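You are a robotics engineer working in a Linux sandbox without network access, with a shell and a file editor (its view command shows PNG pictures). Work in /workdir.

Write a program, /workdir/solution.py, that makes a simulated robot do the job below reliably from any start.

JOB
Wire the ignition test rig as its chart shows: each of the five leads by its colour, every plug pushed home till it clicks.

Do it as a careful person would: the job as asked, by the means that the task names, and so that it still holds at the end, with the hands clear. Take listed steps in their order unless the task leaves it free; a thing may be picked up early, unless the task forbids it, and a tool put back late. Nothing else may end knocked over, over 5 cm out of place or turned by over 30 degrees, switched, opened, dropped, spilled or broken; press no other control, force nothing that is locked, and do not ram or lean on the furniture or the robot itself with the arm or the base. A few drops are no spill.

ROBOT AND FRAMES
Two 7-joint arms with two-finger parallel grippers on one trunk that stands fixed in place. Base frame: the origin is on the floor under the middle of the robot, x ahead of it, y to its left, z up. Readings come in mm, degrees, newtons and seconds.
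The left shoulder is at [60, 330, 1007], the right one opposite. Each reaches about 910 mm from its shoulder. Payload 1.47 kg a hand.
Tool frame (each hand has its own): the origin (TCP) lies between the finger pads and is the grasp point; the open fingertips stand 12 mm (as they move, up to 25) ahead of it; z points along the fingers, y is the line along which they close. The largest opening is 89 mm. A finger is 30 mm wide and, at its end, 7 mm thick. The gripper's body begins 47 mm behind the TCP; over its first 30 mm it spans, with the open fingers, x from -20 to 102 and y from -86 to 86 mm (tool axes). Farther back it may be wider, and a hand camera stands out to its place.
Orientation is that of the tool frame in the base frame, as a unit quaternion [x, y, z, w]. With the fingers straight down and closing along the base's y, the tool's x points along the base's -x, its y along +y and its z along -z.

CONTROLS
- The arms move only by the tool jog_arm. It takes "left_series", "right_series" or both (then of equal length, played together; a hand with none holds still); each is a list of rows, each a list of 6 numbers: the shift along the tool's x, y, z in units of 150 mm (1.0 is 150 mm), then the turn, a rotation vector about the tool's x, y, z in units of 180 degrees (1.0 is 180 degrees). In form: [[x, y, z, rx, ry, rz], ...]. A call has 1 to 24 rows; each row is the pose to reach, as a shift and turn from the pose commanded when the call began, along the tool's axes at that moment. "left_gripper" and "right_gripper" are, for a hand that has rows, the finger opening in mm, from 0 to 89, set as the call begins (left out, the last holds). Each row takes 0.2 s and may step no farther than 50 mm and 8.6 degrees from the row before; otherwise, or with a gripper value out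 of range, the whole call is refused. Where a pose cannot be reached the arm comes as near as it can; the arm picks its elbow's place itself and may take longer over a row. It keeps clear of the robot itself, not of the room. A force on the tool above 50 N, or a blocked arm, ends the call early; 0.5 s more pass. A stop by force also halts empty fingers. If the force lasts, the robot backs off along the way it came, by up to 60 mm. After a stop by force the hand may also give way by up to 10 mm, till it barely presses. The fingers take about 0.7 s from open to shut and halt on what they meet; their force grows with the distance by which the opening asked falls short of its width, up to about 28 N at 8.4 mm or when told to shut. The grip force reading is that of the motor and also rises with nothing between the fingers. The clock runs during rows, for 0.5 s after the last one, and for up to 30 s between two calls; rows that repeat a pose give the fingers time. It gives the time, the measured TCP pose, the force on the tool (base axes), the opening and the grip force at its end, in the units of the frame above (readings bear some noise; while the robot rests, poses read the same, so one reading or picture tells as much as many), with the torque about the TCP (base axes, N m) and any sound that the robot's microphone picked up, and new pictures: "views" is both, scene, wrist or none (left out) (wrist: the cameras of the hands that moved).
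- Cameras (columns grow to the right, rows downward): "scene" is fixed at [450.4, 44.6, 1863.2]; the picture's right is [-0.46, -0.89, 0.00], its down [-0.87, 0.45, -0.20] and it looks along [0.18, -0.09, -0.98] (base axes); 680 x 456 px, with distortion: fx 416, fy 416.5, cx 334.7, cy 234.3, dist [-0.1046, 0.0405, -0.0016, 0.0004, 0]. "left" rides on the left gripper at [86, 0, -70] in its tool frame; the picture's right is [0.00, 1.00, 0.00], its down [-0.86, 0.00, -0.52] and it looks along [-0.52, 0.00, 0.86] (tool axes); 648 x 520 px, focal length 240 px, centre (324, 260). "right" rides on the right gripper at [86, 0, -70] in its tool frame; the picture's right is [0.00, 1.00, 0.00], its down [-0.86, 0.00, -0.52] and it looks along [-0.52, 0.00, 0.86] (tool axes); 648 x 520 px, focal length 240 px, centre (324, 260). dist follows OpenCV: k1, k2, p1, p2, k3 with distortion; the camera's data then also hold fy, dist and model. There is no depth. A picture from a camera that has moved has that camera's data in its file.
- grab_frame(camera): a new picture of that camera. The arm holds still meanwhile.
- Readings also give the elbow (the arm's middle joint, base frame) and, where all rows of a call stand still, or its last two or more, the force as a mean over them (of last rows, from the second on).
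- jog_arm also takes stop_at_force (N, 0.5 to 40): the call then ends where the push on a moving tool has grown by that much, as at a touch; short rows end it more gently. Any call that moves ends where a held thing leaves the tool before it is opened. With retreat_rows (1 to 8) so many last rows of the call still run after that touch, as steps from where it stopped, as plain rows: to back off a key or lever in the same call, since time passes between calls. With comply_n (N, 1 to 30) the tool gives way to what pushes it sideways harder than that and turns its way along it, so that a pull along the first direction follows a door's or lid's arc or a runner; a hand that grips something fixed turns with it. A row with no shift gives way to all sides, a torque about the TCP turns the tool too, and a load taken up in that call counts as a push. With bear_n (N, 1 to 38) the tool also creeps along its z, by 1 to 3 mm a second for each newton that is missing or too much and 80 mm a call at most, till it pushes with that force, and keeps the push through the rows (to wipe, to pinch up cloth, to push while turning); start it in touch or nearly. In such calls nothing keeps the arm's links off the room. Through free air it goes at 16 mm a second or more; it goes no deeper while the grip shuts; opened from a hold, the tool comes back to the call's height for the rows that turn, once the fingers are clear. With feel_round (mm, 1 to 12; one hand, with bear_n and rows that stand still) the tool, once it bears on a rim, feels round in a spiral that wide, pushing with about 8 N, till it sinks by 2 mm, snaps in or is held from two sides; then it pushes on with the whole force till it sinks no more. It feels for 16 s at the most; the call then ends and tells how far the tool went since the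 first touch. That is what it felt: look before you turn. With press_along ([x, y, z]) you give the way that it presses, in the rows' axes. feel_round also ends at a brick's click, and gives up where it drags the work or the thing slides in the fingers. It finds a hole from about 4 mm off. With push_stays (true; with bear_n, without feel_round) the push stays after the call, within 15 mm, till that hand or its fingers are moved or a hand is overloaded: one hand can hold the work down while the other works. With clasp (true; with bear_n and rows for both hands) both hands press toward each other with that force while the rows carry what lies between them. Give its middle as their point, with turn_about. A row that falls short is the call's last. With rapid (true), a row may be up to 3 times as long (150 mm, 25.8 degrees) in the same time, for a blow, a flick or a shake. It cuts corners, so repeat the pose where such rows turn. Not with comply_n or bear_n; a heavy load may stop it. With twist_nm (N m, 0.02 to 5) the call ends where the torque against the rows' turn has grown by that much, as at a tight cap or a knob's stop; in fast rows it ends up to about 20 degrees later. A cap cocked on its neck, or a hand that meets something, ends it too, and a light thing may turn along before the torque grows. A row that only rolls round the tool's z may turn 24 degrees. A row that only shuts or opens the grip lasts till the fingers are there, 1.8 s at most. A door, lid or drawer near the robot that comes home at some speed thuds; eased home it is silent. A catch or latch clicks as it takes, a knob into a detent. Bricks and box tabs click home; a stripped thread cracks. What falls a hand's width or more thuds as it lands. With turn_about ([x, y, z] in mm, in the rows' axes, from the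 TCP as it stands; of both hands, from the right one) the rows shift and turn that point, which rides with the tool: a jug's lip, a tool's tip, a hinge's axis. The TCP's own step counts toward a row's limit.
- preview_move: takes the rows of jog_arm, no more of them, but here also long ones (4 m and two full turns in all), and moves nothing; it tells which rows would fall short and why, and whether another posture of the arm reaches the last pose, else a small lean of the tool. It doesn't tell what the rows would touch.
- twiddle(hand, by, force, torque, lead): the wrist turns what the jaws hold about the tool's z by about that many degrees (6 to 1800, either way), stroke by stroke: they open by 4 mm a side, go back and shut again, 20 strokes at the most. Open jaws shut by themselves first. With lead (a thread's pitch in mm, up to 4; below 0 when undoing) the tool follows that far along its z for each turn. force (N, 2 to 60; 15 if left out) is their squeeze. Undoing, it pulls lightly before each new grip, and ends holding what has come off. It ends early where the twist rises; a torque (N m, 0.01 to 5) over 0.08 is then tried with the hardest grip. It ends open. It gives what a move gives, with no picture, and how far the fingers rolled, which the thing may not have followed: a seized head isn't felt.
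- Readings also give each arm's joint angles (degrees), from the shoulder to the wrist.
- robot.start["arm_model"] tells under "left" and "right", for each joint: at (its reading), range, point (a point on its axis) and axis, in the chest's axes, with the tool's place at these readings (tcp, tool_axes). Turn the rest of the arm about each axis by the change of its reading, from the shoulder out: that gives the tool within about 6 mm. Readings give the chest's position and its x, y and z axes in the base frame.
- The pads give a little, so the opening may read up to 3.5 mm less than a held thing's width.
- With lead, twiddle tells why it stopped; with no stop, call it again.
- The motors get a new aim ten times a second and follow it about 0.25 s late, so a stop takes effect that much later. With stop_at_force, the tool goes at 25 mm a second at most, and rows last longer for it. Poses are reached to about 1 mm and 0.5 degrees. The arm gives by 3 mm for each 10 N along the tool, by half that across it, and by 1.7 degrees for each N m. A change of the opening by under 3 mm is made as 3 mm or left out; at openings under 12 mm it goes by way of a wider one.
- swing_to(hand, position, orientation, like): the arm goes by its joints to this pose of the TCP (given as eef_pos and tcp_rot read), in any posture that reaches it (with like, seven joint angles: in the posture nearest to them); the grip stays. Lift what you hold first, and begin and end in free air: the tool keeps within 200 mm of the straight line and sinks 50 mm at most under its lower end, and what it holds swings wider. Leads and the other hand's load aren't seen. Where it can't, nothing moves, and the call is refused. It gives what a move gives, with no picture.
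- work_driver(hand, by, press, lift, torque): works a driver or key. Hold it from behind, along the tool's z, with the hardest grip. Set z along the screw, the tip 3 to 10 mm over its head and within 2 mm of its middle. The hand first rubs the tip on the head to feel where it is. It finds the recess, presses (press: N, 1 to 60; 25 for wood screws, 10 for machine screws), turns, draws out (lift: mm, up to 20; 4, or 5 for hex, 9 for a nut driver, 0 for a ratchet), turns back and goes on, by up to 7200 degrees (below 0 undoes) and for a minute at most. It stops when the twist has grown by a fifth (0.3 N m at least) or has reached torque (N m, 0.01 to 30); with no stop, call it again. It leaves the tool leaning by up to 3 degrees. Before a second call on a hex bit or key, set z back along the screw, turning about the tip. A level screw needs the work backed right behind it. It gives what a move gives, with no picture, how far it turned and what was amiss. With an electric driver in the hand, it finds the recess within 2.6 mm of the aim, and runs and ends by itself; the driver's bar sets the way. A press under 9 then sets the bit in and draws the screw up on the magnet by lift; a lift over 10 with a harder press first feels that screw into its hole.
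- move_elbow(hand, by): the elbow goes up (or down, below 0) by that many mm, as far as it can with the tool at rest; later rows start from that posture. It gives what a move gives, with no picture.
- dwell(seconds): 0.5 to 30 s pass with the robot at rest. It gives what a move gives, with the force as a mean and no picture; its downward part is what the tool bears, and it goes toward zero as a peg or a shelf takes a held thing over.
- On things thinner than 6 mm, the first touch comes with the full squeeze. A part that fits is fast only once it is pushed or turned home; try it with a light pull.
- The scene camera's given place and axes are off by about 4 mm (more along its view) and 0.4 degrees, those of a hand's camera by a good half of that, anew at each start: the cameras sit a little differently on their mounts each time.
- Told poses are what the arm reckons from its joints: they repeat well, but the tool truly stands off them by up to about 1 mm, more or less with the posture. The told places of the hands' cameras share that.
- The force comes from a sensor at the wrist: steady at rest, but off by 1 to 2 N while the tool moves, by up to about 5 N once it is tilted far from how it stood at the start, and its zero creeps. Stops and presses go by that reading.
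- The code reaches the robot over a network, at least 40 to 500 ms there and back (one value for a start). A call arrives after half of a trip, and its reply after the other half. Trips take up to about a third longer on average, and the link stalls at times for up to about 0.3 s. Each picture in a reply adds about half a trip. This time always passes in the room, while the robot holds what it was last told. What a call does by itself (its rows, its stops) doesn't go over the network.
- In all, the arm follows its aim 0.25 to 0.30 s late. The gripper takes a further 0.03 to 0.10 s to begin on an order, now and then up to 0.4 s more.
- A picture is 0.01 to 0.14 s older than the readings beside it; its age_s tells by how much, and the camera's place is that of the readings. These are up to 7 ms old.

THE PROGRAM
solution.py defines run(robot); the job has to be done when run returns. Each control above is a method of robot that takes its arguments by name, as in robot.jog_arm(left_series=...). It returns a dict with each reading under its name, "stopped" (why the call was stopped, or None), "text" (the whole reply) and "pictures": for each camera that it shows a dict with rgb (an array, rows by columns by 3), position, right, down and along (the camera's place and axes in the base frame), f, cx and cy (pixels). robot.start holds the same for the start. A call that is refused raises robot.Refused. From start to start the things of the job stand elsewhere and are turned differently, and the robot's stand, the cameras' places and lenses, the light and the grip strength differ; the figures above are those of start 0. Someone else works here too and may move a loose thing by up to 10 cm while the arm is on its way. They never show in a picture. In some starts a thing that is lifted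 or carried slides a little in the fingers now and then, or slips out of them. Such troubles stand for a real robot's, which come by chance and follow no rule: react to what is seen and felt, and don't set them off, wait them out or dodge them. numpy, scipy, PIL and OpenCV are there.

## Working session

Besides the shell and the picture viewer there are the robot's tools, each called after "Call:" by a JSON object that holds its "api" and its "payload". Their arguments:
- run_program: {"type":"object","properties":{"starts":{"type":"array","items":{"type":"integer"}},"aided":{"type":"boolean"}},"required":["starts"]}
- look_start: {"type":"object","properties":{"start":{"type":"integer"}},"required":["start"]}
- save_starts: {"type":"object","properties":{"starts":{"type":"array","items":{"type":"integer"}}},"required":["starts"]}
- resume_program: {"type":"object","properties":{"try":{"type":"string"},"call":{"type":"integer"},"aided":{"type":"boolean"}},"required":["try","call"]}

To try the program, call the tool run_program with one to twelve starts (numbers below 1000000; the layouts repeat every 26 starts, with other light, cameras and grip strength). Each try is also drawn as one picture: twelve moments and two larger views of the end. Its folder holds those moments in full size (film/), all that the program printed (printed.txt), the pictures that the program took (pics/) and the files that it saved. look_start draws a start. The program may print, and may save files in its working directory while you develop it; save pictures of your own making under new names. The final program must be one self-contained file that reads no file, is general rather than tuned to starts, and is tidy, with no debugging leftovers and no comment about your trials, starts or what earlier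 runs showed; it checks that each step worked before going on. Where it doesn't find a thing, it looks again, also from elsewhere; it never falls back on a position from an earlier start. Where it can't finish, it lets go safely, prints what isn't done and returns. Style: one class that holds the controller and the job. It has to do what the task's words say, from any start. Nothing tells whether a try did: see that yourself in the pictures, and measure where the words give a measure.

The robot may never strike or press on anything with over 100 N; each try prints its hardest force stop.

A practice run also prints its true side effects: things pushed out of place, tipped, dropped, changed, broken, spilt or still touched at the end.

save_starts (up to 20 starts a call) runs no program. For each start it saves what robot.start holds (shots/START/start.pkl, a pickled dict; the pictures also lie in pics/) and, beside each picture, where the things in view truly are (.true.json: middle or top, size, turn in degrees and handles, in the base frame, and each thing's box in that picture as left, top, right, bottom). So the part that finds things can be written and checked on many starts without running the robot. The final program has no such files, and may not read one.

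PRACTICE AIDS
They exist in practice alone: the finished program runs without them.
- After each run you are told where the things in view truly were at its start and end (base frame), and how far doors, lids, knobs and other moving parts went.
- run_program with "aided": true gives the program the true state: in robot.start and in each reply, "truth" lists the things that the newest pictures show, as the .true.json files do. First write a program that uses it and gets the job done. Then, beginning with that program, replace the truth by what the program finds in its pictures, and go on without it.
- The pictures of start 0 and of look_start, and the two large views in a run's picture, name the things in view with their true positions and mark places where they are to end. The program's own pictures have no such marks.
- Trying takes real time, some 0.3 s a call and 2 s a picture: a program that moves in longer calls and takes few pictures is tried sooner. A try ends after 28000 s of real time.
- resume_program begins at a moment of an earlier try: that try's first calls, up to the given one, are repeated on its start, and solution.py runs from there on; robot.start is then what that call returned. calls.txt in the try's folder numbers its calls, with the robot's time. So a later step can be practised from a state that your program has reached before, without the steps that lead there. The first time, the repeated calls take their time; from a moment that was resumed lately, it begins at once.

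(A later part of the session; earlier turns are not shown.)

Call:
{"api": "run_program", "payload": {"starts": [132,133,134,135,136,137,138,139,143,144,147,154]}}

```text
start 132: the program ran to its end; ended at 861 s after 319 calls; force stops 0; side effects: none; picture: runs/023_start132/film.png
truly, at the start (base frame, mm): black lead middle [400.0, 129.0, 742.0]; black plug middle [401.0, 404.0, 746.0], turned 0.0 degrees; black plug middle [398.0, -145.0, 746.0], turned 180.0 degrees; blue lead middle [480.0, -82.0, 743.0]; blue plug middle [555.0, 154.0, 746.0], turned 153.0 degrees; blue plug middle [432.0, -325.0, 746.0], turned 171.0 degrees; red lead middle [514.0, 177.0, 742.0]; red plug middle [530.0, 402.0, 746.0], turned -5.0 degrees; red plug middle [500.0, -49.0, 746.0], turned 175.0 degrees; green lead middle [523.0, -156.0, 742.0]; green plug middle [566.0, 65.0, 746.0], turned 155.0 degrees; green plug middle [517.0, -382.0, 746.0], turned 180.0 degrees; yellow lead middle [570.0, -13.0, 743.0]; yellow plug middle [575.0, 182.0, 746.0], turned -2.0 degrees; yellow plug middle [563.0, -207.0, 746.0], turned 178.0 degrees
truly, at the end (base frame, mm): black lead middle [489.0, -137.0, 757.0]; black plug middle [612.0, 25.0, 777.0], turned 114.0 degrees; black plug middle [612.0, -300.0, 777.0], turned -113.0 degrees; blue lead middle [498.0, -81.0, 755.0]; blue plug middle [612.0, 65.0, 777.0], turned 91.0 degrees; blue plug middle [612.0, -208.0, 777.0], turned -90.0 degrees; red lead middle [503.0, -230.0, 757.0]; red plug middle [612.0, -117.0, 777.0], turned 91.0 degrees; red plug middle [612.0, -344.0, 777.0], turned -107.0 degrees; green lead middle [510.0, 36.0, 760.0]; green plug middle [612.0, 178.0, 777.0], turned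 94.0 degrees; green plug middle [612.0, -53.0, 777.0], turned -68.0 degrees; yellow lead middle [514.0, 184.0, 757.0]; yellow plug middle [612.0, 270.0, 777.0], turned -96.0 degrees; yellow plug middle [612.0, 105.0, 777.0], turned -92.0 degrees; orange shop t-shirt middle [658.0, -666.0, 784.0], its own corners (two of the hem, then the upper outer ends) [[650.0, -573.0, 743.0], [676.0, -677.0, 742.0], [529.0, -586.0, 752.0], [717.0, -598.0, 741.0]], the middle of its top edge [626.0, -777.0, 745.0], 12% lying open
seated 10

start 133: the program ran to its end; ended at 783 s after 288 calls; force stops 0; side effects: none; picture: runs/023_start133/film.png
truly, at the start (base frame, mm): black lead middle [421.0, 65.0, 742.0]; black plug middle [433.0, 339.0, 746.0], turned -3.0 degrees; black plug middle [407.0, -209.0, 746.0], turned 177.0 degrees; blue lead middle [460.0, -100.0, 742.0]; blue plug middle [444.0, 148.0, 746.0], turned -2.0 degrees; blue plug middle [486.0, -348.0, 746.0], turned -174.0 degrees; red lead middle [472.0, 230.0, 742.0]; red plug middle [438.0, 453.0, 746.0], turned 8.0 degrees; red plug middle [504.0, 7.0, 746.0], turned -172.0 degrees; green lead middle [554.0, -88.0, 742.0]; green plug middle [539.0, 139.0, 746.0], turned 3.0 degrees; green plug middle [568.0, -315.0, 746.0], turned -177.0 degrees; yellow lead middle [572.0, 183.0, 743.0]; yellow plug middle [571.0, 378.0, 746.0], turned 0.0 degrees; yellow plug middle [571.0, -11.0, 746.0], turned 180.0 degrees
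truly, at the end (base frame, mm): black lead middle [490.0, -82.0, 754.0]; black plug middle [612.0, 75.0, 777.0], turned 94.0 degrees; black plug middle [612.0, -250.0, 777.0], turned -111.0 degrees; blue lead middle [496.0, -21.0, 758.0]; blue plug middle [612.0, 115.0, 777.0], turned -89.0 degrees; blue plug middle [612.0, -158.0, 777.0], turned -91.0 degrees; red lead middle [503.0, -179.0, 756.0]; red plug middle [612.0, -67.0, 777.0], turned -101.0 degrees; red plug middle [612.0, -294.0, 777.0], turned -115.0 degrees; green lead middle [503.0, 110.0, 756.0]; green plug middle [612.0, 228.0, 777.0], turned 156.0 degrees; green plug middle [612.0, -3.0, 777.0], turned -92.0 degrees; yellow lead middle [513.0, 234.0, 758.0]; yellow plug middle [612.0, 320.0, 777.0], turned -93.0 degrees; yellow plug middle [612.0, 155.0, 777.0], turned -91.0 degrees; orange shop t-shirt middle [658.0, -617.0, 784.0], its own corners (two of the hem, then the upper outer ends) [[650.0, -523.0, 743.0], [676.0, -627.0, 742.0], [529.0, -536.0, 752.0], [717.0, -548.0, 741.0]], the middle of its top edge [626.0, -727.0, 745.0], 12% lying open
seated 10

start 134: the program ran to its end; ended at 1041 s after 347 calls; force stops 0; side effects: none; picture: runs/023_start134/film.png
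truly, at the start (base frame, mm): black lead middle [502.0, 69.0, 742.0]; black plug middle [472.0, 342.0, 746.0], turned 6.0 degrees; black plug middle [537.0, -203.0, 746.0], turned -173.0 degrees; blue lead middle [563.0, -57.0, 742.0]; blue plug middle [575.0, 191.0, 746.0], turned -3.0 degrees; blue plug middle [549.0, -305.0, 746.0], turned 177.0 degrees; red lead middle [510.0, 225.0, 743.0]; red plug middle [490.0, 447.0, 746.0], turned 8.0 degrees; red plug middle [453.0, 23.0, 747.0], turned -136.0 degrees; green lead middle [515.0, -112.0, 744.0]; green plug middle [563.0, 109.0, 746.0], turned -6.0 degrees; green plug middle [504.0, -335.0, 746.0], turned 11.0 degrees; yellow lead middle [623.0, 160.0, 743.0]; yellow plug middle [640.0, 354.0, 746.0], turned -5.0 degrees; yellow plug middle [605.0, -34.0, 746.0], turned 175.0 degrees
truly, at the end (base frame, mm): black lead middle [546.0, -81.0, 749.0]; black plug middle [662.0, 75.0, 777.0], turned 93.0 degrees; black plug middle [662.0, -250.0, 777.0], turned 177.0 degrees; blue lead middle [548.0, -20.0, 755.0]; blue plug middle [662.0, 115.0, 777.0], turned -90.0 degrees; blue plug middle [662.0, -158.0, 777.0], turned 91.0 degrees; red lead middle [569.0, -209.0, 758.0]; red plug middle [662.0, -67.0, 777.0], turned 91.0 degrees; red plug middle [662.0, -294.0, 777.0], turned 86.0 degrees; green lead middle [555.0, 107.0, 760.0]; green plug middle [662.0, 228.0, 777.0], turned -90.0 degrees; green plug middle [662.0, -3.0, 777.0], turned 90.0 degrees; yellow lead middle [563.0, 236.0, 759.0]; yellow plug middle [662.0, 320.0, 777.0], turned -92.0 degrees; yellow plug middle [662.0, 155.0, 777.0], turned -90.0 degrees; orange shop t-shirt middle [708.0, -617.0, 784.0], its own corners (two of the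 hem, then the upper outer ends) [[700.0, -523.0, 743.0], [726.0, -627.0, 742.0], [579.0, -536.0, 752.0], [767.0, -548.0, 741.0]], the middle of its top edge [676.0, -727.0, 745.0], 12% lying open
seated 10

start 135: the program ran to its end; ended at 891 s after 353 calls; force stops 0; side effects: none; picture: runs/023_start135/film.png
truly, at the start (base frame, mm): black lead middle [430.0, 34.0, 742.0]; black plug middle [433.0, 309.0, 746.0], turned -1.0 degrees; black plug middle [424.0, -240.0, 746.0], turned 179.0 degrees; blue lead middle [395.0, -101.0, 742.0]; blue plug middle [386.0, 147.0, 746.0], turned 2.0 degrees; blue plug middle [402.0, -349.0, 746.0], turned -178.0 degrees; red lead middle [521.0, -58.0, 742.0]; red plug middle [505.0, 165.0, 746.0], turned -6.0 degrees; red plug middle [549.0, -278.0, 746.0], turned -178.0 degrees; green lead middle [563.0, -147.0, 743.0]; green plug middle [526.0, 77.0, 747.0], turned 95.0 degrees; green plug middle [589.0, -373.0, 746.0], turned -172.0 degrees; yellow lead middle [531.0, -3.0, 743.0]; yellow plug middle [576.0, 187.0, 746.0], turned -14.0 degrees; yellow plug middle [491.0, -193.0, 746.0], turned 176.0 degrees
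truly, at the end (base frame, mm): black lead middle [489.0, -189.0, 756.0]; black plug middle [612.0, -25.0, 777.0], turned 91.0 degrees; black plug middle [612.0, -350.0, 777.0], turned -155.0 degrees; blue lead middle [497.0, -123.0, 756.0]; blue plug middle [612.0, 15.0, 777.0], turned 73.0 degrees; blue plug middle [612.0, -258.0, 777.0], turned -117.0 degrees; red lead middle [504.0, -275.0, 758.0]; red plug middle [612.0, -167.0, 777.0], turned 91.0 degrees; red plug middle [612.0, -394.0, 777.0], turned -118.0 degrees; green lead middle [506.0, 21.0, 757.0]; green plug middle [612.0, 128.0, 777.0], turned 99.0 degrees; green plug middle [612.0, -103.0, 777.0], turned 92.0 degrees; yellow lead middle [516.0, 124.0, 758.0]; yellow plug middle [612.0, 220.0, 777.0], turned -94.0 degrees; yellow plug middle [612.0, 55.0, 777.0], turned -92.0 degrees
seated 10

start 136: the program ran to its end; ended at 886 s after 367 calls; force stops 0; side effects: none; picture: runs/023_start136/film.png
truly, at the start (base frame, mm): black lead middle [484.0, 78.0, 742.0]; black plug middle [467.0, 334.0, 746.0], turned -18.0 degrees; black plug middle [527.0, -177.0, 746.0], turned 170.0 degrees; blue lead middle [467.0, -39.0, 743.0]; blue plug middle [507.0, 199.0, 746.0], turned 3.0 degrees; blue plug middle [435.0, -281.0, 746.0], turned 173.0 degrees; red lead middle [553.0, 127.0, 742.0]; red plug middle [553.0, 353.0, 746.0], turned 0.0 degrees; red plug middle [551.0, -98.0, 746.0], turned 180.0 degrees; green lead middle [607.0, -118.0, 743.0]; green plug middle [638.0, 104.0, 746.0], turned 7.0 degrees; green plug middle [581.0, -341.0, 746.0], turned 174.0 degrees; yellow lead middle [612.0, 70.0, 743.0]; yellow plug middle [584.0, 261.0, 746.0], turned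 9.0 degrees; yellow plug middle [641.0, -120.0, 746.0], turned -179.0 degrees
truly, at the end (base frame, mm): black lead middle [557.0, -93.0, 754.0]; black plug middle [662.0, 75.0, 777.0], turned 90.0 degrees; black plug middle [662.0, -250.0, 777.0], turned 108.0 degrees; blue lead middle [546.0, -21.0, 756.0]; blue plug middle [662.0, 115.0, 777.0], turned 90.0 degrees; blue plug middle [662.0, -158.0, 777.0], turned -92.0 degrees; red lead middle [553.0, -181.0, 756.0]; red plug middle [662.0, -67.0, 777.0], turned -88.0 degrees; red plug middle [662.0, -294.0, 777.0], turned -168.0 degrees; green lead middle [578.0, 71.0, 760.0]; green plug middle [662.0, 228.0, 777.0], turned 90.0 degrees; green plug middle [662.0, -3.0, 777.0], turned 90.0 degrees; yellow lead middle [563.0, 234.0, 758.0]; yellow plug middle [662.0, 320.0, 777.0], turned -108.0 degrees; yellow plug middle [662.0, 155.0, 777.0], turned -90.0 degrees; orange shop t-shirt middle [708.0, -616.0, 784.0], its own corners (two of the hem, then the upper outer ends) [[700.0, -523.0, 743.0], [726.0, -627.0, 742.0], [579.0, -536.0, 752.0], [767.0, -548.0, 741.0]], the middle of its top edge [676.0, -727.0, 745.0], 12% lying open
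seated 10

start 137: the program ran to its end; ended at 848 s after 340 calls; force stops 0; side effects: none; picture: runs/023_start137/film.png
truly, at the start (base frame, mm): black lead middle [603.0, -79.0, 744.0]; black plug middle [555.0, 178.0, 747.0], turned 117.0 degrees; black plug middle [616.0, -351.0, 746.0], turned -174.0 degrees; blue lead middle [474.0, -76.0, 742.0]; blue plug middle [501.0, 171.0, 746.0], turned -7.0 degrees; blue plug middle [444.0, -322.0, 746.0], turned 173.0 degrees; red lead middle [584.0, 140.0, 742.0]; red plug middle [612.0, 363.0, 746.0], turned -8.0 degrees; red plug middle [553.0, -83.0, 746.0], turned -177.0 degrees; green lead middle [532.0, -103.0, 742.0]; green plug middle [551.0, 124.0, 746.0], turned -5.0 degrees; green plug middle [511.0, -329.0, 746.0], turned 175.0 degrees; yellow lead middle [611.0, 72.0, 743.0]; yellow plug middle [596.0, 265.0, 747.0], turned 91.0 degrees; yellow plug middle [623.0, -122.0, 746.0], turned -177.0 degrees
truly, at the end (base frame, mm): black lead middle [576.0, -91.0, 753.0]; black plug middle [662.0, 25.0, 777.0], turned 92.0 degrees; black plug middle [662.0, -300.0, 777.0], turned -99.0 degrees; blue lead middle [548.0, -64.0, 754.0]; blue plug middle [662.0, 65.0, 777.0], turned 84.0 degrees; blue plug middle [662.0, -208.0, 777.0], turned 109.0 degrees; red lead middle [567.0, -259.0, 763.0]; red plug middle [662.0, -117.0, 777.0], turned 91.0 degrees; red plug middle [662.0, -344.0, 777.0], turned 17.0 degrees; green lead middle [553.0, 60.0, 756.0]; green plug middle [662.0, 178.0, 777.0], turned -158.0 degrees; green plug middle [662.0, -53.0, 777.0], turned -92.0 degrees; yellow lead middle [564.0, 196.0, 759.0]; yellow plug middle [662.0, 270.0, 777.0], turned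 92.0 degrees; yellow plug middle [662.0, 105.0, 777.0], turned -90.0 degrees
seated 10

start 138: the program ran to its end; ended at 812 s after 339 calls; force stops 0; side effects: none; picture: runs/023_start138/film.png
truly, at the start (base frame, mm): black lead middle [533.0, 6.0, 742.0]; black plug middle [520.0, 281.0, 746.0], turned 3.0 degrees; black plug middle [545.0, -268.0, 746.0], turned -177.0 degrees; blue lead middle [477.0, -93.0, 742.0]; blue plug middle [518.0, 151.0, 746.0], turned -9.0 degrees; blue plug middle [433.0, -337.0, 746.0], turned 171.0 degrees; red lead middle [486.0, 35.0, 743.0]; red plug middle [488.0, 260.0, 746.0], turned -1.0 degrees; red plug middle [475.0, -187.0, 746.0], turned 166.0 degrees; green lead middle [564.0, -185.0, 743.0]; green plug middle [516.0, 37.0, 746.0], turned 165.0 degrees; green plug middle [620.0, -405.0, 746.0], turned -166.0 degrees; yellow lead middle [562.0, 178.0, 743.0]; yellow plug middle [552.0, 372.0, 746.0], turned 3.0 degrees; yellow plug middle [570.0, -17.0, 746.0], turned -177.0 degrees
truly, at the end (base frame, mm): black lead middle [491.0, -92.0, 754.0]; black plug middle [612.0, 75.0, 777.0], turned 92.0 degrees; black plug middle [612.0, -250.0, 777.0], turned -157.0 degrees; blue lead middle [497.0, -23.0, 755.0]; blue plug middle [612.0, 115.0, 777.0], turned 124.0 degrees; blue plug middle [612.0, -158.0, 777.0], turned -91.0 degrees; red lead middle [504.0, -176.0, 760.0]; red plug middle [612.0, -67.0, 777.0], turned 90.0 degrees; red plug middle [612.0, -294.0, 777.0], turned -91.0 degrees; green lead middle [509.0, 127.0, 760.0]; green plug middle [612.0, 228.0, 777.0], turned 96.0 degrees; green plug middle [612.0, -3.0, 777.0], turned 127.0 degrees; yellow lead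 middle [517.0, 217.0, 760.0]; yellow plug middle [611.0, 320.0, 777.0], turned 94.0 degrees; yellow plug middle [611.0, 155.0, 776.0], turned -92.0 degrees; orange shop t-shirt middle [658.0, -616.0, 784.0], its own corners (two of the hem, then the upper outer ends) [[650.0, -523.0, 743.0], [676.0, -627.0, 742.0], [529.0, -536.0, 752.0], [717.0, -548.0, 741.0]], the middle of its top edge [626.0, -727.0, 745.0], 12% lying open
seated 10

start 139: the program ran to its end; ended at 1029 s after 370 calls; force stops 0; side effects: none; picture: runs/023_start139/film.png
truly, at the start (base frame, mm): black lead middle [543.0, 8.0, 742.0]; black plug middle [565.0, 282.0, 746.0], turned -5.0 degrees; black plug middle [519.0, -265.0, 746.0], turned 175.0 degrees; blue lead middle [456.0, -71.0, 742.0]; blue plug middle [439.0, 177.0, 746.0], turned 0.0 degrees; blue plug middle [475.0, -319.0, 746.0], turned -177.0 degrees; red lead middle [468.0, 99.0, 743.0]; red plug middle [493.0, 323.0, 746.0], turned -8.0 degrees; red plug middle [439.0, -124.0, 747.0], turned -105.0 degrees; green lead middle [579.0, -107.0, 742.0]; green plug middle [568.0, 120.0, 746.0], turned 3.0 degrees; green plug middle [589.0, -335.0, 746.0], turned -178.0 degrees; yellow lead middle [647.0, 151.0, 743.0]; yellow plug middle [646.0, 345.0, 746.0], turned 0.0 degrees; yellow plug middle [646.0, -44.0, 746.0], turned 180.0 degrees
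truly, at the end (base frame, mm): black lead middle [552.0, -156.0, 754.0]; black plug middle [662.0, 25.0, 777.0], turned 93.0 degrees; black plug middle [662.0, -300.0, 777.0], turned -96.0 degrees; blue lead middle [585.0, -93.0, 761.0]; blue plug middle [662.0, 65.0, 777.0], turned 92.0 degrees; blue plug middle [662.0, -208.0, 777.0], turned 129.0 degrees; red lead middle [558.0, -211.0, 757.0]; red plug middle [662.0, -117.0, 777.0], turned 89.0 degrees; red plug middle [662.0, -344.0, 777.0], turned -91.0 degrees; green lead middle [558.0, 72.0, 757.0]; green plug middle [662.0, 178.0, 777.0], turned 111.0 degrees; green plug middle [662.0, -53.0, 776.0], turned 93.0 degrees; yellow lead middle [574.0, 159.0, 759.0]; yellow plug middle [662.0, 270.0, 777.0], turned 95.0 degrees; yellow plug middle [661.0, 105.0, 777.0], turned -89.0 degrees
seated 10

start 143: the program ran to its end; ended at 3341 s after 1248 calls; force stops 4, the hardest at 73 N; side effects: none; picture: runs/023_start143/film.png
truly, at the start (base frame, mm): black lead middle [570.0, 70.0, 746.0]; black plug middle [613.0, 334.0, 746.0], turned -27.0 degrees; black plug middle [566.0, -201.0, 746.0], turned 174.0 degrees; blue lead middle [606.0, -124.0, 744.0]; blue plug middle [553.0, 116.0, 747.0], turned 5.0 degrees; blue plug middle [681.0, -359.0, 746.0], turned 15.0 degrees; red lead middle [600.0, 193.0, 744.0]; red plug middle [642.0, 412.0, 746.0], turned -4.0 degrees; red plug middle [569.0, -28.0, 747.0], turned -152.0 degrees; green lead middle [613.0, -106.0, 742.0]; green plug middle [635.0, 117.0, 746.0], turned 2.0 degrees; green plug middle [589.0, -330.0, 746.0], turned -176.0 degrees; yellow lead middle [676.0, 157.0, 743.0]; yellow plug middle [687.0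, 351.0, 746.0], turned -4.0 degrees; yellow plug middle [663.0, -37.0, 746.0], turned 176.0 degrees
truly, at the end (base frame, mm): black lead middle [492.0, 49.0, 728.0]; black plug middle [477.0, 32.0, 747.0], turned -141.0 degrees; black plug middle [647.0, 35.0, 747.0], turned 25.0 degrees; blue lead middle [606.0, -3.0, 752.0]; blue plug middle [712.0, 115.0, 777.0], turned -92.0 degrees; blue plug middle [712.0, -158.0, 777.0], turned 93.0 degrees; red lead middle [605.0, -178.0, 754.0]; red plug middle [712.0, -67.0, 777.0], turned -107.0 degrees; green lead middle [570.0, 115.0, 751.0]; green plug middle [613.0, -50.0, 747.0], turned -164.0 degrees; green plug middle [712.0, 228.0, 777.0], turned 90.0 degrees; yellow lead middle [649.0, 203.0, 757.0]; yellow plug middle [712.0, 320.0, 777.0], turned -91.0 degrees; yellow plug middle [712.0, 155.0, 777.0], turned -90.0 degrees
Not done: no black plug is home in socket 5 from the left.
Not done: no black plug is home in socket 9 from the left.
seated 8

start 144: the program ran to its end; ended at 713 s after 273 calls; force stops 0; side effects: none; picture: runs/023_start144/film.png
truly, at the start (base frame, mm): black lead middle [468.0, 242.0, 743.0]; black plug middle [444.0, 512.0, 746.0], turned 5.0 degrees; black plug middle [464.0, -19.0, 747.0], turned -117.0 degrees; blue lead middle [470.0, 118.0, 742.0]; blue plug middle [442.0, 360.0, 746.0], turned -164.0 degrees; blue plug middle [482.0, -127.0, 746.0], turned 180.0 degrees; red lead middle [574.0, 319.0, 742.0]; red plug middle [601.0, 543.0, 746.0], turned -6.0 degrees; red plug middle [545.0, 96.0, 746.0], turned 173.0 degrees; green lead middle [444.0, -24.0, 742.0]; green plug middle [419.0, 202.0, 746.0], turned 6.0 degrees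; green plug middle [466.0, -251.0, 746.0], turned -174.0 degrees; yellow lead middle [581.0, 214.0, 744.0]; yellow plug middle [554.0, 406.0, 746.0], turned -169.0 degrees; yellow plug middle [590.0, 20.0, 746.0], turned -179.0 degrees
truly, at the end (base frame, mm): black lead middle [492.0, 5.0, 758.0]; black plug middle [612.0, 175.0, 777.0], turned 120.0 degrees; black plug middle [612.0, -150.0, 776.0], turned 98.0 degrees; blue lead middle [500.0, 83.0, 753.0]; blue plug middle [612.0, 215.0, 777.0], turned 117.0 degrees; blue plug middle [612.0, -58.0, 777.0], turned -121.0 degrees; red lead middle [503.0, -77.0, 757.0]; red plug middle [612.0, 33.0, 777.0], turned 92.0 degrees; red plug middle [612.0, -194.0, 777.0], turned -107.0 degrees; green lead middle [502.0, 213.0, 757.0]; green plug middle [612.0, 328.0, 777.0], turned -151.0 degrees; green plug middle [612.0, 97.0, 777.0], turned -91.0 degrees; yellow lead middle [513.0, 330.0, 759.0]; yellow plug middle [612.0, 420.0, 777.0], turned 91.0 degrees; yellow plug middle [612.0, 255.0, 777.0], turned -91.0 degrees; orange shop t-shirt middle [658.0, -516.0, 784.0], its own corners (two of the hem, then the upper outer ends) [[650.0, -423.0, 743.0], [676.0, -527.0, 742.0], [529.0, -436.0, 752.0], [717.0, -448.0, 741.0]], the middle of its top edge [626.0, -627.0, 745.0], 12% lying open
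seated 10

start 147: the program ran to its end; ended at 914 s after 342 calls; force stops 0; side effects: none; picture: runs/023_start147/film.png
truly, at the start (base frame, mm): black lead middle [470.0, -1.0, 743.0]; black plug middle [458.0, 262.0, 746.0], turned 22.0 degrees; black plug middle [453.0, -271.0, 746.0], turned -174.0 degrees; blue lead middle [461.0, -114.0, 743.0]; blue plug middle [432.0, 130.0, 746.0], turned 10.0 degrees; blue plug middle [482.0, -361.0, 746.0], turned -174.0 degrees; red lead middle [609.0, 178.0, 744.0]; red plug middle [655.0, 398.0, 746.0], turned -13.0 degrees; red plug middle [551.0, -40.0, 747.0], turned -107.0 degrees; green lead middle [548.0, -159.0, 742.0]; green plug middle [563.0, 68.0, 746.0], turned -11.0 degrees; green plug middle [531.0, -386.0, 746.0], turned 176.0 degrees; yellow lead middle [579.0, 123.0, 743.0]; yellow plug middle [565.0, 315.0, 746.0], turned -2.0 degrees; yellow plug middle [601.0, -66.0, 746.0], turned 178.0 degrees
truly, at the end (base frame, mm): black lead middle [570.0, -54.0, 762.0]; black plug middle [662.0, 75.0, 777.0], turned -89.0 degrees; black plug middle [662.0, -250.0, 777.0], turned 90.0 degrees; blue lead middle [580.0, -63.0, 762.0]; blue plug middle [662.0, 115.0, 777.0], turned -91.0 degrees; blue plug middle [662.0, -158.0, 777.0], turned -92.0 degrees; red lead middle [573.0, -142.0, 756.0]; red plug middle [662.0, -67.0, 777.0], turned 90.0 degrees; red plug middle [662.0, -293.0, 777.0], turned -95.0 degrees; green lead middle [552.0, 112.0, 757.0]; green plug middle [662.0, 228.0, 777.0], turned 139.0 degrees; green plug middle [662.0, -3.0, 777.0], turned -89.0 degrees; yellow lead middle [563.0, 236.0, 758.0]; yellow plug middle [662.0, 320.0, 777.0],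 turned -134.0 degrees; yellow plug middle [662.0, 155.0, 777.0], turned -90.0 degrees; orange shop t-shirt middle [708.0, -616.0, 784.0], its own corners (two of the hem, then the upper outer ends) [[700.0, -523.0, 743.0], [726.0, -627.0, 742.0], [579.0, -536.0, 752.0], [767.0, -548.0, 741.0]], the middle of its top edge [676.0, -727.0, 745.0], 12% lying open
seated 10

start 154: the program ran to its end; ended at 741 s after 306 calls; force stops 0; side effects: none; picture: runs/023_start154/film.png
truly, at the start (base frame, mm): black lead middle [507.0, -82.0, 742.0]; black plug middle [454.0, 187.0, 746.0], turned 11.0 degrees; black plug middle [557.0, -352.0, 746.0], turned -169.0 degrees; blue lead middle [481.0, -255.0, 742.0]; blue plug middle [469.0, -7.0, 746.0], turned 2.0 degrees; blue plug middle [491.0, -503.0, 746.0], turned -178.0 degrees; red lead middle [586.0, 80.0, 742.0]; red plug middle [616.0, 303.0, 746.0], turned -9.0 degrees; red plug middle [554.0, -143.0, 746.0], turned 165.0 degrees; green lead middle [579.0, -267.0, 744.0]; green plug middle [541.0, -43.0, 747.0], turned -173.0 degrees; green plug middle [595.0, -494.0, 746.0], turned -174.0 degrees; yellow lead middle [599.0, -66.0, 744.0]; yellow plug middle [557.0, 124.0, 746.0], turned -169.0 degrees; yellow plug middle [637.0, -257.0, 746.0], turned -168.0 degrees
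truly, at the end (base frame, mm): black lead middle [540.0, -186.0, 753.0]; black plug middle [662.0, -25.0, 777.0], turned 106.0 degrees; black plug middle [662.0, -350.0, 777.0], turned 107.0 degrees; blue lead middle [546.0, -120.0, 757.0]; blue plug middle [662.0, 15.0, 777.0], turned 78.0 degrees; blue plug middle [662.0, -258.0, 777.0], turned -91.0 degrees; red lead middle [553.0, -279.0, 758.0]; red plug middle [662.0, -167.0, 777.0], turned 91.0 degrees; red plug middle [662.0, -394.0, 777.0], turned -107.0 degrees; green lead middle [566.0, -21.0, 760.0]; green plug middle [662.0, 128.0, 777.0], turned -90.0 degrees; green plug middle [662.0, -103.0, 777.0], turned 91.0 degrees; yellow lead middle [563.0, 136.0, 758.0]; yellow plug middle [662.0, 220.0, 777.0], turned 91.0 degrees; yellow plug middle [662.0, 55.0, 777.0], turned -90.0 degrees
seated 10
```

```bash
cd /workdir; python3 summ.py '023_start143' -f | cut -c1-200
```

```text
== 023_start143 t 3341 | seated 8
  < survey [red(-82,397,85 q0.86 c[0, 0, 0]) red(-156,-38,-89 q0.81 c[0, 29, 20]) yellow(-62,-47,-93 q0.86 c[0, 0, 0]) yellow(-37,337,86 q0.84 c[0, 0, 0]) green(-137,-341,-86 q0.82 c[0, 0, 0]) green(-
  #33 yellow(-37,337,86 q0.84 c[0, 0, 0]) l>0 H:q0.88 L-10 z22. t-0.8 OK
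  < survey [red(-82,397,85 q0.85 c[0, 0, 0]) red(-156,-39,-89 q0.82 c[0, 22, 23]) yellow(-75,1,-62 q0.86 c[30, 0, 0]) green(-135,-342,-86 q0.82 c[0, 0, 0]) green(-89,102,92 q0.80 c[0, 0, 58]) blue(-43
  #52 blue(-171,102,95 q0.74 c[0, 0, 0]) l>3 H:q0.75 z19.1 t-0.6 OK
  < survey [red(-83,396,85 q0.85 c[0, 0, 0]) red(-140,-23,-128 q0.82 c[0, 22, 93]) yellow(-74,0,-62 q0.86 c[28, 2, 0]) green(-135,-342,-86 q0.82 c[0, 0, 0]) green(-89,103,92 q0.76 c[6, 46, 197]) blue(
  #70 blue(-62,-312,-68 q0.83 c[0, 0, 0]) r>7 H:q0.87 z19.1 t0.1 OK
  < survey [red(-83,397,85 q0.85 c[0, 0, 0]) red(-145,-19,-133 q0.82 c[0, 37, 69]) yellow(-73,0,-63 q0.86 c[49, 3, 0]) green(-136,-341,-87 q0.81 c[0, 0, 0]) green(-89,102,92 q0.76 c[16, 46, 198]) blac
  #88 yellow(-73,0,-63 q0.86 c[49, 3, 0]) r>2 H:q0.89 G21 z21.8 DOWN
  < survey [red(-82,402,72 q0.85 c[0, 0, 0]) red(-181,-12,-131 q0.84 c[0, 11, 60]) yellow(-165,77,-41 q0.85 c[0, 3, 64]) green(-136,-341,-87 q0.81 c[0, 0, 0]) green(-88,103,92 q0.64 c[42, 85, 46]) bla
  #103 yellow(-165,77,-41 q0.85 c[0, 3, 64]) l>2 H:q0.88 c[5, 68] z24.2 DOWN
  < survey [red(-81,403,72 q0.85 c[0, 0, 0]) red(-181,-17,-132 q0.85 c[0, 0, 0]) yellow(-203,107,-72 q0.85 c[0, 0, 1]) green(-136,-342,-85 q0.81 c[0, 0, 0]) green(-89,98,93 q0.68 c[29, 1, 0]) black(-1
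  #118 green(-89,98,93 q0.68 c[29, 1, 0]) l>1 H:q0.88 NOGRIP
  < survey [red(-182,-18,-131 q0.85 c[0, 0, 0]) red(-81,402,72 q0.85 c[0, 0, 0]) yellow(-204,99,-78 q0.85 c[0, 0, 0]) green(-136,-342,-86 q0.82 c[0, 0, 0]) green(-89,97,93 q0.69 c[32, 1, 0]) black(-11
  #129 yellow(-204,99,-78 q0.85 c[0, 0, 0]) l>2 H:q0.88 z19.1 t4.7 t4.4 feel OK
  < survey [red(-81,403,71 q0.84 c[0, 0, 0]) red(-184,-23,-124 q0.84 c[0, 0, 1]) green(-137,-341,-86 q0.82 c[0, 0, 0]) green(-89,102,92 q0.63 c[41, 68, 25]) black(-119,308,148 q0.75 c[45, 20, 41]) bla
  #157 red(-184,-23,-124 q0.84 c[0, 0, 1]) r>9 HOIST H:q0.86 z19.1 t-0.2 OK
  < survey [red(-208,-56,54 q0.81 c[0, 0, 0]) green(-137,-342,-86 q0.82 c[0, 0, 0]) green(-89,100,92 q0.54 c[42, 77, 28]) black(-119,308,147 q0.76 c[0, 0, 0])]
  #178 red(-208,-56,54 q0.81 c[0, 0, 0]) r>6 H:q0.86 z19.1 t0.5 OK
  < survey [green(-136,-342,-87 q0.82 c[0, 0, 0]) green(-89,100,92 q0.55 c[43, 76, 39]) black(-119,308,147 q0.77 c[0, 0, 0])]
  #196 black(-119,308,147 q0.77 c[0, 0, 0]) l>4 H:q0.82 z19.1 t-2.8 t-4.7 feel t-1.3 feel MISS DOWN
  < survey [green(-136,-342,-86 q0.81 c[0, 0, 0]) green(-86,101,88 q0.62 c[38, 76, 54]) black(-120,309,144 q0.76 c[0, 0, 0]) black(-124,-78,-70 q0.61 c[116, 11, 37])]
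  #234 green(-86,101,88 q0.62 c[38, 76, 54]) l>1 H:q0.72 G-13 NOGRIP +El
  < survey [green(-135,-341,-86 q0.82 c[0, 0, 0]) green(-86,103,88 q0.62 c[40, 83, 57]) black(-125,340,75 q0.73 c[0, 0, 0]) black(-134,-70,-77 q0.47 c[129, 6, 6])]
  #247 black(-134,-70,-77 q0.47 c[129, 6, 6]) r>8 H:q0.72 G-13 c[10, 124] z22.2 t-0.6 OK
  < survey [green(-136,-342,-86 q0.82 c[0, 0, 0]) green(-85,102,87 q0.62 c[40, 79, 62]) black(-166,142,53 q0.75 c[0, 0, 0])]
  #268 black(-166,142,53 q0.75 c[0, 0, 0]) r>4 H:q0.83 G-13 z22.8 slack DOWN
  < survey [green(-136,-341,-87 q0.81 c[0, 0, 0]) green(-85,102,87 q0.63 c[40, 81, 65]) black(-177,129,55 q0.76 c[0, 0, 0])]
  #284 black(-177,129,55 q0.76 c[0, 0, 0]) r>4 H:q0.82 G-13 z22.3 slack DOWN
  < survey [green(-136,-341,-87 q0.81 c[0, 0, 0]) green(-85,102,88 q0.62 c[36, 81, 63]) black(-192,127,58 q0.75 c[0, 0, 0])]
  #300 REPLUG [8] TAKE[8] POP t-0.7 OK
  #319 CHECK_SEATS [] [ 0. inf -0.5 0.2 inf inf 0.5 0.5 1. -0.5]
  < survey [green(-135,-342,-86 q0.82 c[0, 0, 0]) green(-85,102,89 q0.62 c[40, 81, 60]) black(-220,68,68 q0.80 c[0, 0, 0])]
  #326 black(-220,68,68 q0.80 c[0, 0, 0]) r>4 H:q0.83 G-13 z22.1 slack DOWN
  < survey [green(-135,-341,-86 q0.82 c[0, 0, 0]) green(-85,102,88 q0.62 c[42, 82, 63]) black(-223,55,63 q0.75 c[35, 0, 0])]
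  #342 black(-223,55,63 q0.75 c[35, 0, 0]) r>4 H:q0.82 G-13 z22.3 slack DOWN
  < survey [green(-135,-342,-86 q0.82 c[0, 0, 0]) green(-85,102,88 q0.63 c[41, 80, 60]) black(-224,38,63 q0.74 c[0, 0, 0])]
  #358 REPLUG [8] TAKE[8] POP t0.2 OK
  #376 CHECK_SEATS [] [ 0.5 inf -0.2 0.8 inf inf 0. 0.2 0.5 -0.5]
  < survey [green(-135,-342,-86 q0.82 c[0, 0, 0]) green(-85,101,88 q0.63 c[40, 80, 60]) black(-218,69,69 q0.79 c[0, 0, 0])]
  #383 black(-218,69,69 q0.79 c[0, 0, 0]) r>4 H:q0.84 G-13 z22.2 slack DOWN
  < survey [green(-135,-342,-86 q0.83 c[0, 0, 0]) green(-85,102,88 q0.63 c[38, 77, 61]) black(-223,55,63 q0.76 c[35, 0, 0])]
  #399 black(-223,55,63 q0.76 c[35, 0, 0]) r>4 H:q0.84 G-13 z22.2 t15.6X OK
  < survey [green(-136,-342,-86 q0.81 c[0, 0, 0]) green(-85,102,88 q0.63 c[40, 80, 63])]
  #420 green(-85,102,88 q0.63 c[40, 80, 63]) l>1 H:q0.72 G-21 c[0, 86] z22.4 DOWN
  < survey [green(-135,-352,-89 q0.82 c[0, 0, 0]) green(-88,58,103 q0.78 c[0, 0, 0])]
  #435 green(-88,58,103 q0.78 c[0, 0, 0]) l>1 H:q0.88 NOGRIP
  < survey [green(-134,-352,-89 q0.81 c[0, 0, 0]) green(-93,57,107 q0.78 c[0, 0, 0])]
  #446 green(-93,57,107 q0.78 c[0, 0, 0]) l>1 H:q0.81 G-21 c[17, 130] z23.3 DOWN
  < survey [green(-134,-353,-89 q0.81 c[0, 0, 0]) green(-86,45,116 q0.77 c[0, 0, 0])]
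  #461 green(-86,45,116 q0.77 c[0, 0, 0]) l>1 H:q0.80 G-21 c[16, 148] z23.2 DOWN
  < survey [green(-134,-354,-87 q0.81 c[0, 0, 0]) green(-87,29,128 q0.78 c[0, 0, 0])]
  #476 green(-87,29,128 q0.78 c[0, 0, 0]) l>1 H:q0.87 c[0, 158] NOGRIP
  < survey [green(-134,-354,-86 q0.81 c[0, 0, 0]) green(-89,28,132 q0.78 c[0, 0, 0])]
  #487 green(-89,28,132 q0.78 c[0, 0, 0]) l>1 H:q0.88 G-13 c[0, 132] z22.7 slack DOWN
  #503 t1250 l [-120.5   75.4  150.4   64.1   -1.2    2.4] F[5.9, -11.1, -10.4] o30.7 | r [-148.8 -190.4  239.9   -5.2   -0.2   -0.1] F[0.1, -0.5, -0.2] o24.1 gripper=24.0 gripper=24.0 ['stops so far:
  #505 t1255 l [-127.8   77.6  150.9   49.4   -1.4    3. ] F[7.9, -12.5, -12.3] o32.6 | r [-149.6 -189.7  239.5   -5.2   -0.3   -0.1] F[0.3, -0.4, 0.0] o23.7 gripper=24.0 gripper=24.0 ['stops so far: 
  #506 t1256 l [-148.6   83.8  145.8   41.5   -5.6    5.2] F[16.6, -20.9, -19.5] o42.2 hand=left ['stops so far: 3, the hardest at 73 N', 'stopped (left hand): the force on the tool passed its limit a
  #507 t1258 l [-146.9   91.   153.1   37.5   -5.3    4.6] F[3.3, 0.7, 1.2] o30.7 gripper=24.0 ['heard: pop', 'stops so far: 4, the hardest at 73 N', 'stopped in row 2 (left hand): the force on the to
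  < survey [green(-133,-315,-90 q0.82 c[0, 0, 0]) green(-85,20,137 q0.79 c[0, 61, 0])]
  #509 green(-133,-315,-90 q0.82 c[0, 0, 0]) r>5 HOIST H:q0.85 z19.1 t-0.6 t1.2 t2.0 MISS DOWN
  #548 CHECK_SEATS [] [-0.5 inf -0.2 0.2 3. inf 0. 0.5 inf -0.5] TAKE[4] TAKE[8]  o0.0 [ 0.5 inf -0.5 0.5 0.5 inf 0. 0.2 inf 0. ] +Er
  < survey [green(-224,-32,0 q0.85 c[0, 0, 0]) green(-230,-219,-5 q0.82 c[0, 0, 0])]
  #576 green(-224,-32,0 q0.85 c[0, 0, 0]) l>1 H:q0.86 G-13 z23. t-1.1 OK
  < survey [green(-259,-114,-97 q0.83 c[0, 0, 0])]
  #595 green(-259,-114,-97 q0.83 c[0, 0, 0]) l>5 H:q0.85 G-13 z22.4 t-1.2 t-0.3 t-0.3 MISS DOWN +El
  < survey [green(-225,-48,-84 q0.85 c[0, 0, 0])]
  #640 green(-225,-48,-84 q0.85 c[0, 0, 0]) r>5 H:q0.78 G-13 z18.6 slack DOWN
  < survey [green(-224,-33,-78 q0.84 c[0, 0, 0])]
  #656 REPLUG [1] TAKE[1] POP t0.1 OK
  #673 CHECK_SEATS [] [ 0. 0.2 -0.2 0.5 0.5 inf 0. 0.5 inf 0. ]
  < survey [green(-204,-63,-143 q0.82 c[0, 0, 0])]
  #680 green(-204,-63,-143 q0.82 c[0, 0, 0]) r>5 H:q0.85 G-13 z22.3 t-0.2 t1.9 t3.3 feel MISS DOWN
  < survey [green(-219,-49,-142 q0.82 c[0, 0, 0])]
  #721 green(-219,-49,-142 q0.82 c[0, 0, 0]) l>5 H:q0.86 G-13 z23.3 t-1.7 t-1.4 t-2.0X feel LOST MISS
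  < survey []
  < survey [green(-34,12,-19 q0.46 c[5, 0, 10])]
  #762 green(-34,12,-19 q0.46 c[5, 0, 10]) l>5 H:q0.46 FAIL
  < survey []
  < survey [green(-34,11,-20 q0.47 c[4, 0, 11])]
  #770 REPLUG [1] TAKE[1] POP slack DOWN
  #784 CHECK_SEATS [] [-0.5 inf -1. 0. 0.5 6.8 0.5 0.2 inf 0. ] TAKE[5] [ 1. inf -0.5 0.5 0. 2.2 0.5 0.5 inf 0. ]
  < survey [green(-146,220,13 q0.83 c[0, 0, 0])]
  #805 green(-146,220,13 q0.83 c[0, 0, 0]) l>1 H:q0.87 z19.1 t-0.3 OK
  < survey []
  < survey [black(-87,67,-143 q0.48 c[0, 0, 0])]
  #826 black(-87,67,-143 q0.48 c[0, 0, 0]) r>8 H:q0.48 FAIL +Er
  < survey []
  < survey [black(-122,39,-149 q0.43 c[0, 0, 121])]
  #836 black(-122,39,-149 q0.43 c[0, 0, 121]) r>8 H:q0.43 FAIL
  < survey []
  < survey [black(-86,67,-144 q0.50 c[0, 0, 0])]
  #844 black(-86,67,-144 q0.50 c[0, 0, 0]) l>8 H:q0.50 FAIL
  < survey []
  < survey [black(-118,43,-147 q0.49 c[0, 0, 91])]
  #854 black(-118,43,-147 q0.49 c[0, 0, 91]) r>8 H:q0.49 FAIL
  < survey []
  < survey [black(-84,69,-144 q0.47 c[0, 0, 0])]
  #862 REPLUG [4] TAKE[4] POP slack DOWN
  #875 CHECK_SEATS [] [ 0. 0. -0.5 0.2 inf 2.5 0.5 0.5 inf 0. ] TAKE[5] [ 0. 0. -0.5 0.2 inf 2.8 0.5 0.2 inf -0.5] +El
  < survey [black(-206,102,0 q0.79 c[0, 0, 0])]
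  #897 black(-206,102,0 q0.79 c[0, 0, 0]) r>4 HOIST H:q0.85 G-13 z22.5 slack DOWN
  < survey [black(-207,100,-7 q0.78 c[0, 0, 0])]
  #913 black(-207,100,-7 q0.78 c[0, 0, 0]) r>4 HOIST H:q0.84 G-13 z23.1 slack DOWN
  < survey [black(-209,99,-22 q0.79 c[0, 0, 0])]
  #932 black(-209,99,-22 q0.79 c[0, 0, 0]) r>4 HOIST H:q0.85 G-13 z22.1 slack DOWN
  < survey [black(-91,51,-50 q0.72 c[0, 0, 0])]
  #948 black(-91,51,-50 q0.72 c[0, 0, 0]) r>4 HOIST H:q0.85 G-13 z22.6 slack DOWN
  < survey [black(-92,51,-33 q0.74 c[0, 0, 0])]
  #964 black(-92,51,-33 q0.74 c[0, 0, 0]) r>4 HOIST H:q0.85 G-13 z22.7 slack DOWN
  < survey [black(-91,51,-35 q0.74 c[0, 0, 0])]
  #980 black(-91,51,-35 q0.74 c[0, 0, 0]) r>4 HOIST H:q0.85 G-13 z22.3 slack DOWN
  < survey [black(-91,52,-32 q0.75 c[0, 0, 0])]
  #996 DRAW_OUT [BLACK]  o3.0
  < survey [black(-218,142,-7 q0.79 c[0, 0, 0]) black(-174,151,-97 q0.73 c[0, 0, 29])]
  #1008 black(-174,151,-97 q0.73 c[0, 0, 29]) r>4 H:q0.82 G-13 c[0, 13] z21.6 slack DOWN +Er
  < survey [black(-223,181,-47 q0.80 c[0, 0, 0]) black(-213,117,33 q0.77 c[7, 0, 0])]
  #1026 black(-213,117,33 q0.77 c[7, 0, 0]) r>8 H:q0.77 G-13 z18.9 slack DOWN
  < survey [black(-244,149,2 q0.76 c[0, 0, 0])]
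  #1042 black(-244,149,2 q0.76 c[0, 0, 0]) r>4 HOIST H:q0.88 G-13 z23.2 slack DOWN
  < survey [black(-144,52,-9 q0.73 c[31, 49, 40])]
  #1058 black(-144,52,-9 q0.73 c[31, 49, 40]) r>4 HOIST H:q0.80 G13 z22.3 slack DOWN
  < survey [black(-100,42,-9 q0.77 c[0, 0, 0])]
  #1074 black(-100,42,-9 q0.77 c[0, 0, 0]) r>4 HOIST H:q0.84 G-13 z22. slack DOWN
  < survey [black(-143,43,-5 q0.73 c[1, 32, 40])]
  #1090 black(-143,43,-5 q0.73 c[1, 32, 40]) r>4 HOIST H:q0.81 G4 z22.9 slack DOWN
  < survey [black(-151,43,-5 q0.72 c[38, 45, 41])]
  #1106 black(-151,43,-5 q0.72 c[38, 45, 41]) r>4 HOIST H:q0.80 G13 z22.8 slack DOWN
  < survey [black(-100,42,-6 q0.78 c[0, 0, 0])]
  #1122 black(-100,42,-6 q0.78 c[0, 0, 0]) r>4 HOIST H:q0.84 G-13 z23.3 slack DOWN +Er
  < survey [black(-151,41,-5 q0.73 c[35, 47, 41])]
  #1140 black(-151,41,-5 q0.73 c[35, 47, 41]) r>4 HOIST H:q0.79 G13 z22.3 slack DOWN
  < survey [black(-100,42,-6 q0.78 c[0, 0, 0])]
  #1156 DRAW_OUT [BLACK]  o3.0
  < survey [black(-181,65,-135 q0.83 c[0, 0, 2]) black(-178,228,-87 q0.72 c[0, 0, 0])]
  #1168 black(-181,65,-135 q0.83 c[0, 0, 2]) r>8 H:q0.70 c[0, 20] z22.5 slack DOWN
  < survey [black(-209,140,-4 q0.76 c[0, 0, 0]) black(-100,25,-130 q0.73 c[0, 0, 0])]
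  #1184 black(-100,25,-130 q0.73 c[0, 0, 0]) r>8 H:q0.84 G-13 z23. slack DOWN
  < survey [black(-238,69,-36 q0.79 c[0, 0, 0]) black(-86,22,-109 q0.72 c[0, 0, 0])]
  #1200 black(-86,22,-109 q0.72 c[0, 0, 0]) r>8 H:q0.84 G-13 z23. slack DOWN
  < survey [black(-83,23,-86 q0.75 c[0, 0, 0]) black(-240,40,-37 q0.79 c[22, 0, 19])]
  #1216 black(-83,23,-86 q0.75 c[0, 0, 0]) r>8 H:q0.86 G-13 z22.7 slack DOWN
  < survey [black(-243,22,-42 q0.78 c[19, 0, 25]) black(-83,24,-75 q0.71 c[0, 0, 0])]
  #1232 black(-83,24,-75 q0.71 c[0, 0, 0]) r>4 H:q0.84 G-13 z22. slack DOWN
```

```bash
cd /workdir && python3 offl.py 023_start143:33,196,247,268,326,420 && python3 -c "
from PIL import Image; print(Image.open('v/a.png').size)"
```

```text
(1526, 723)
```

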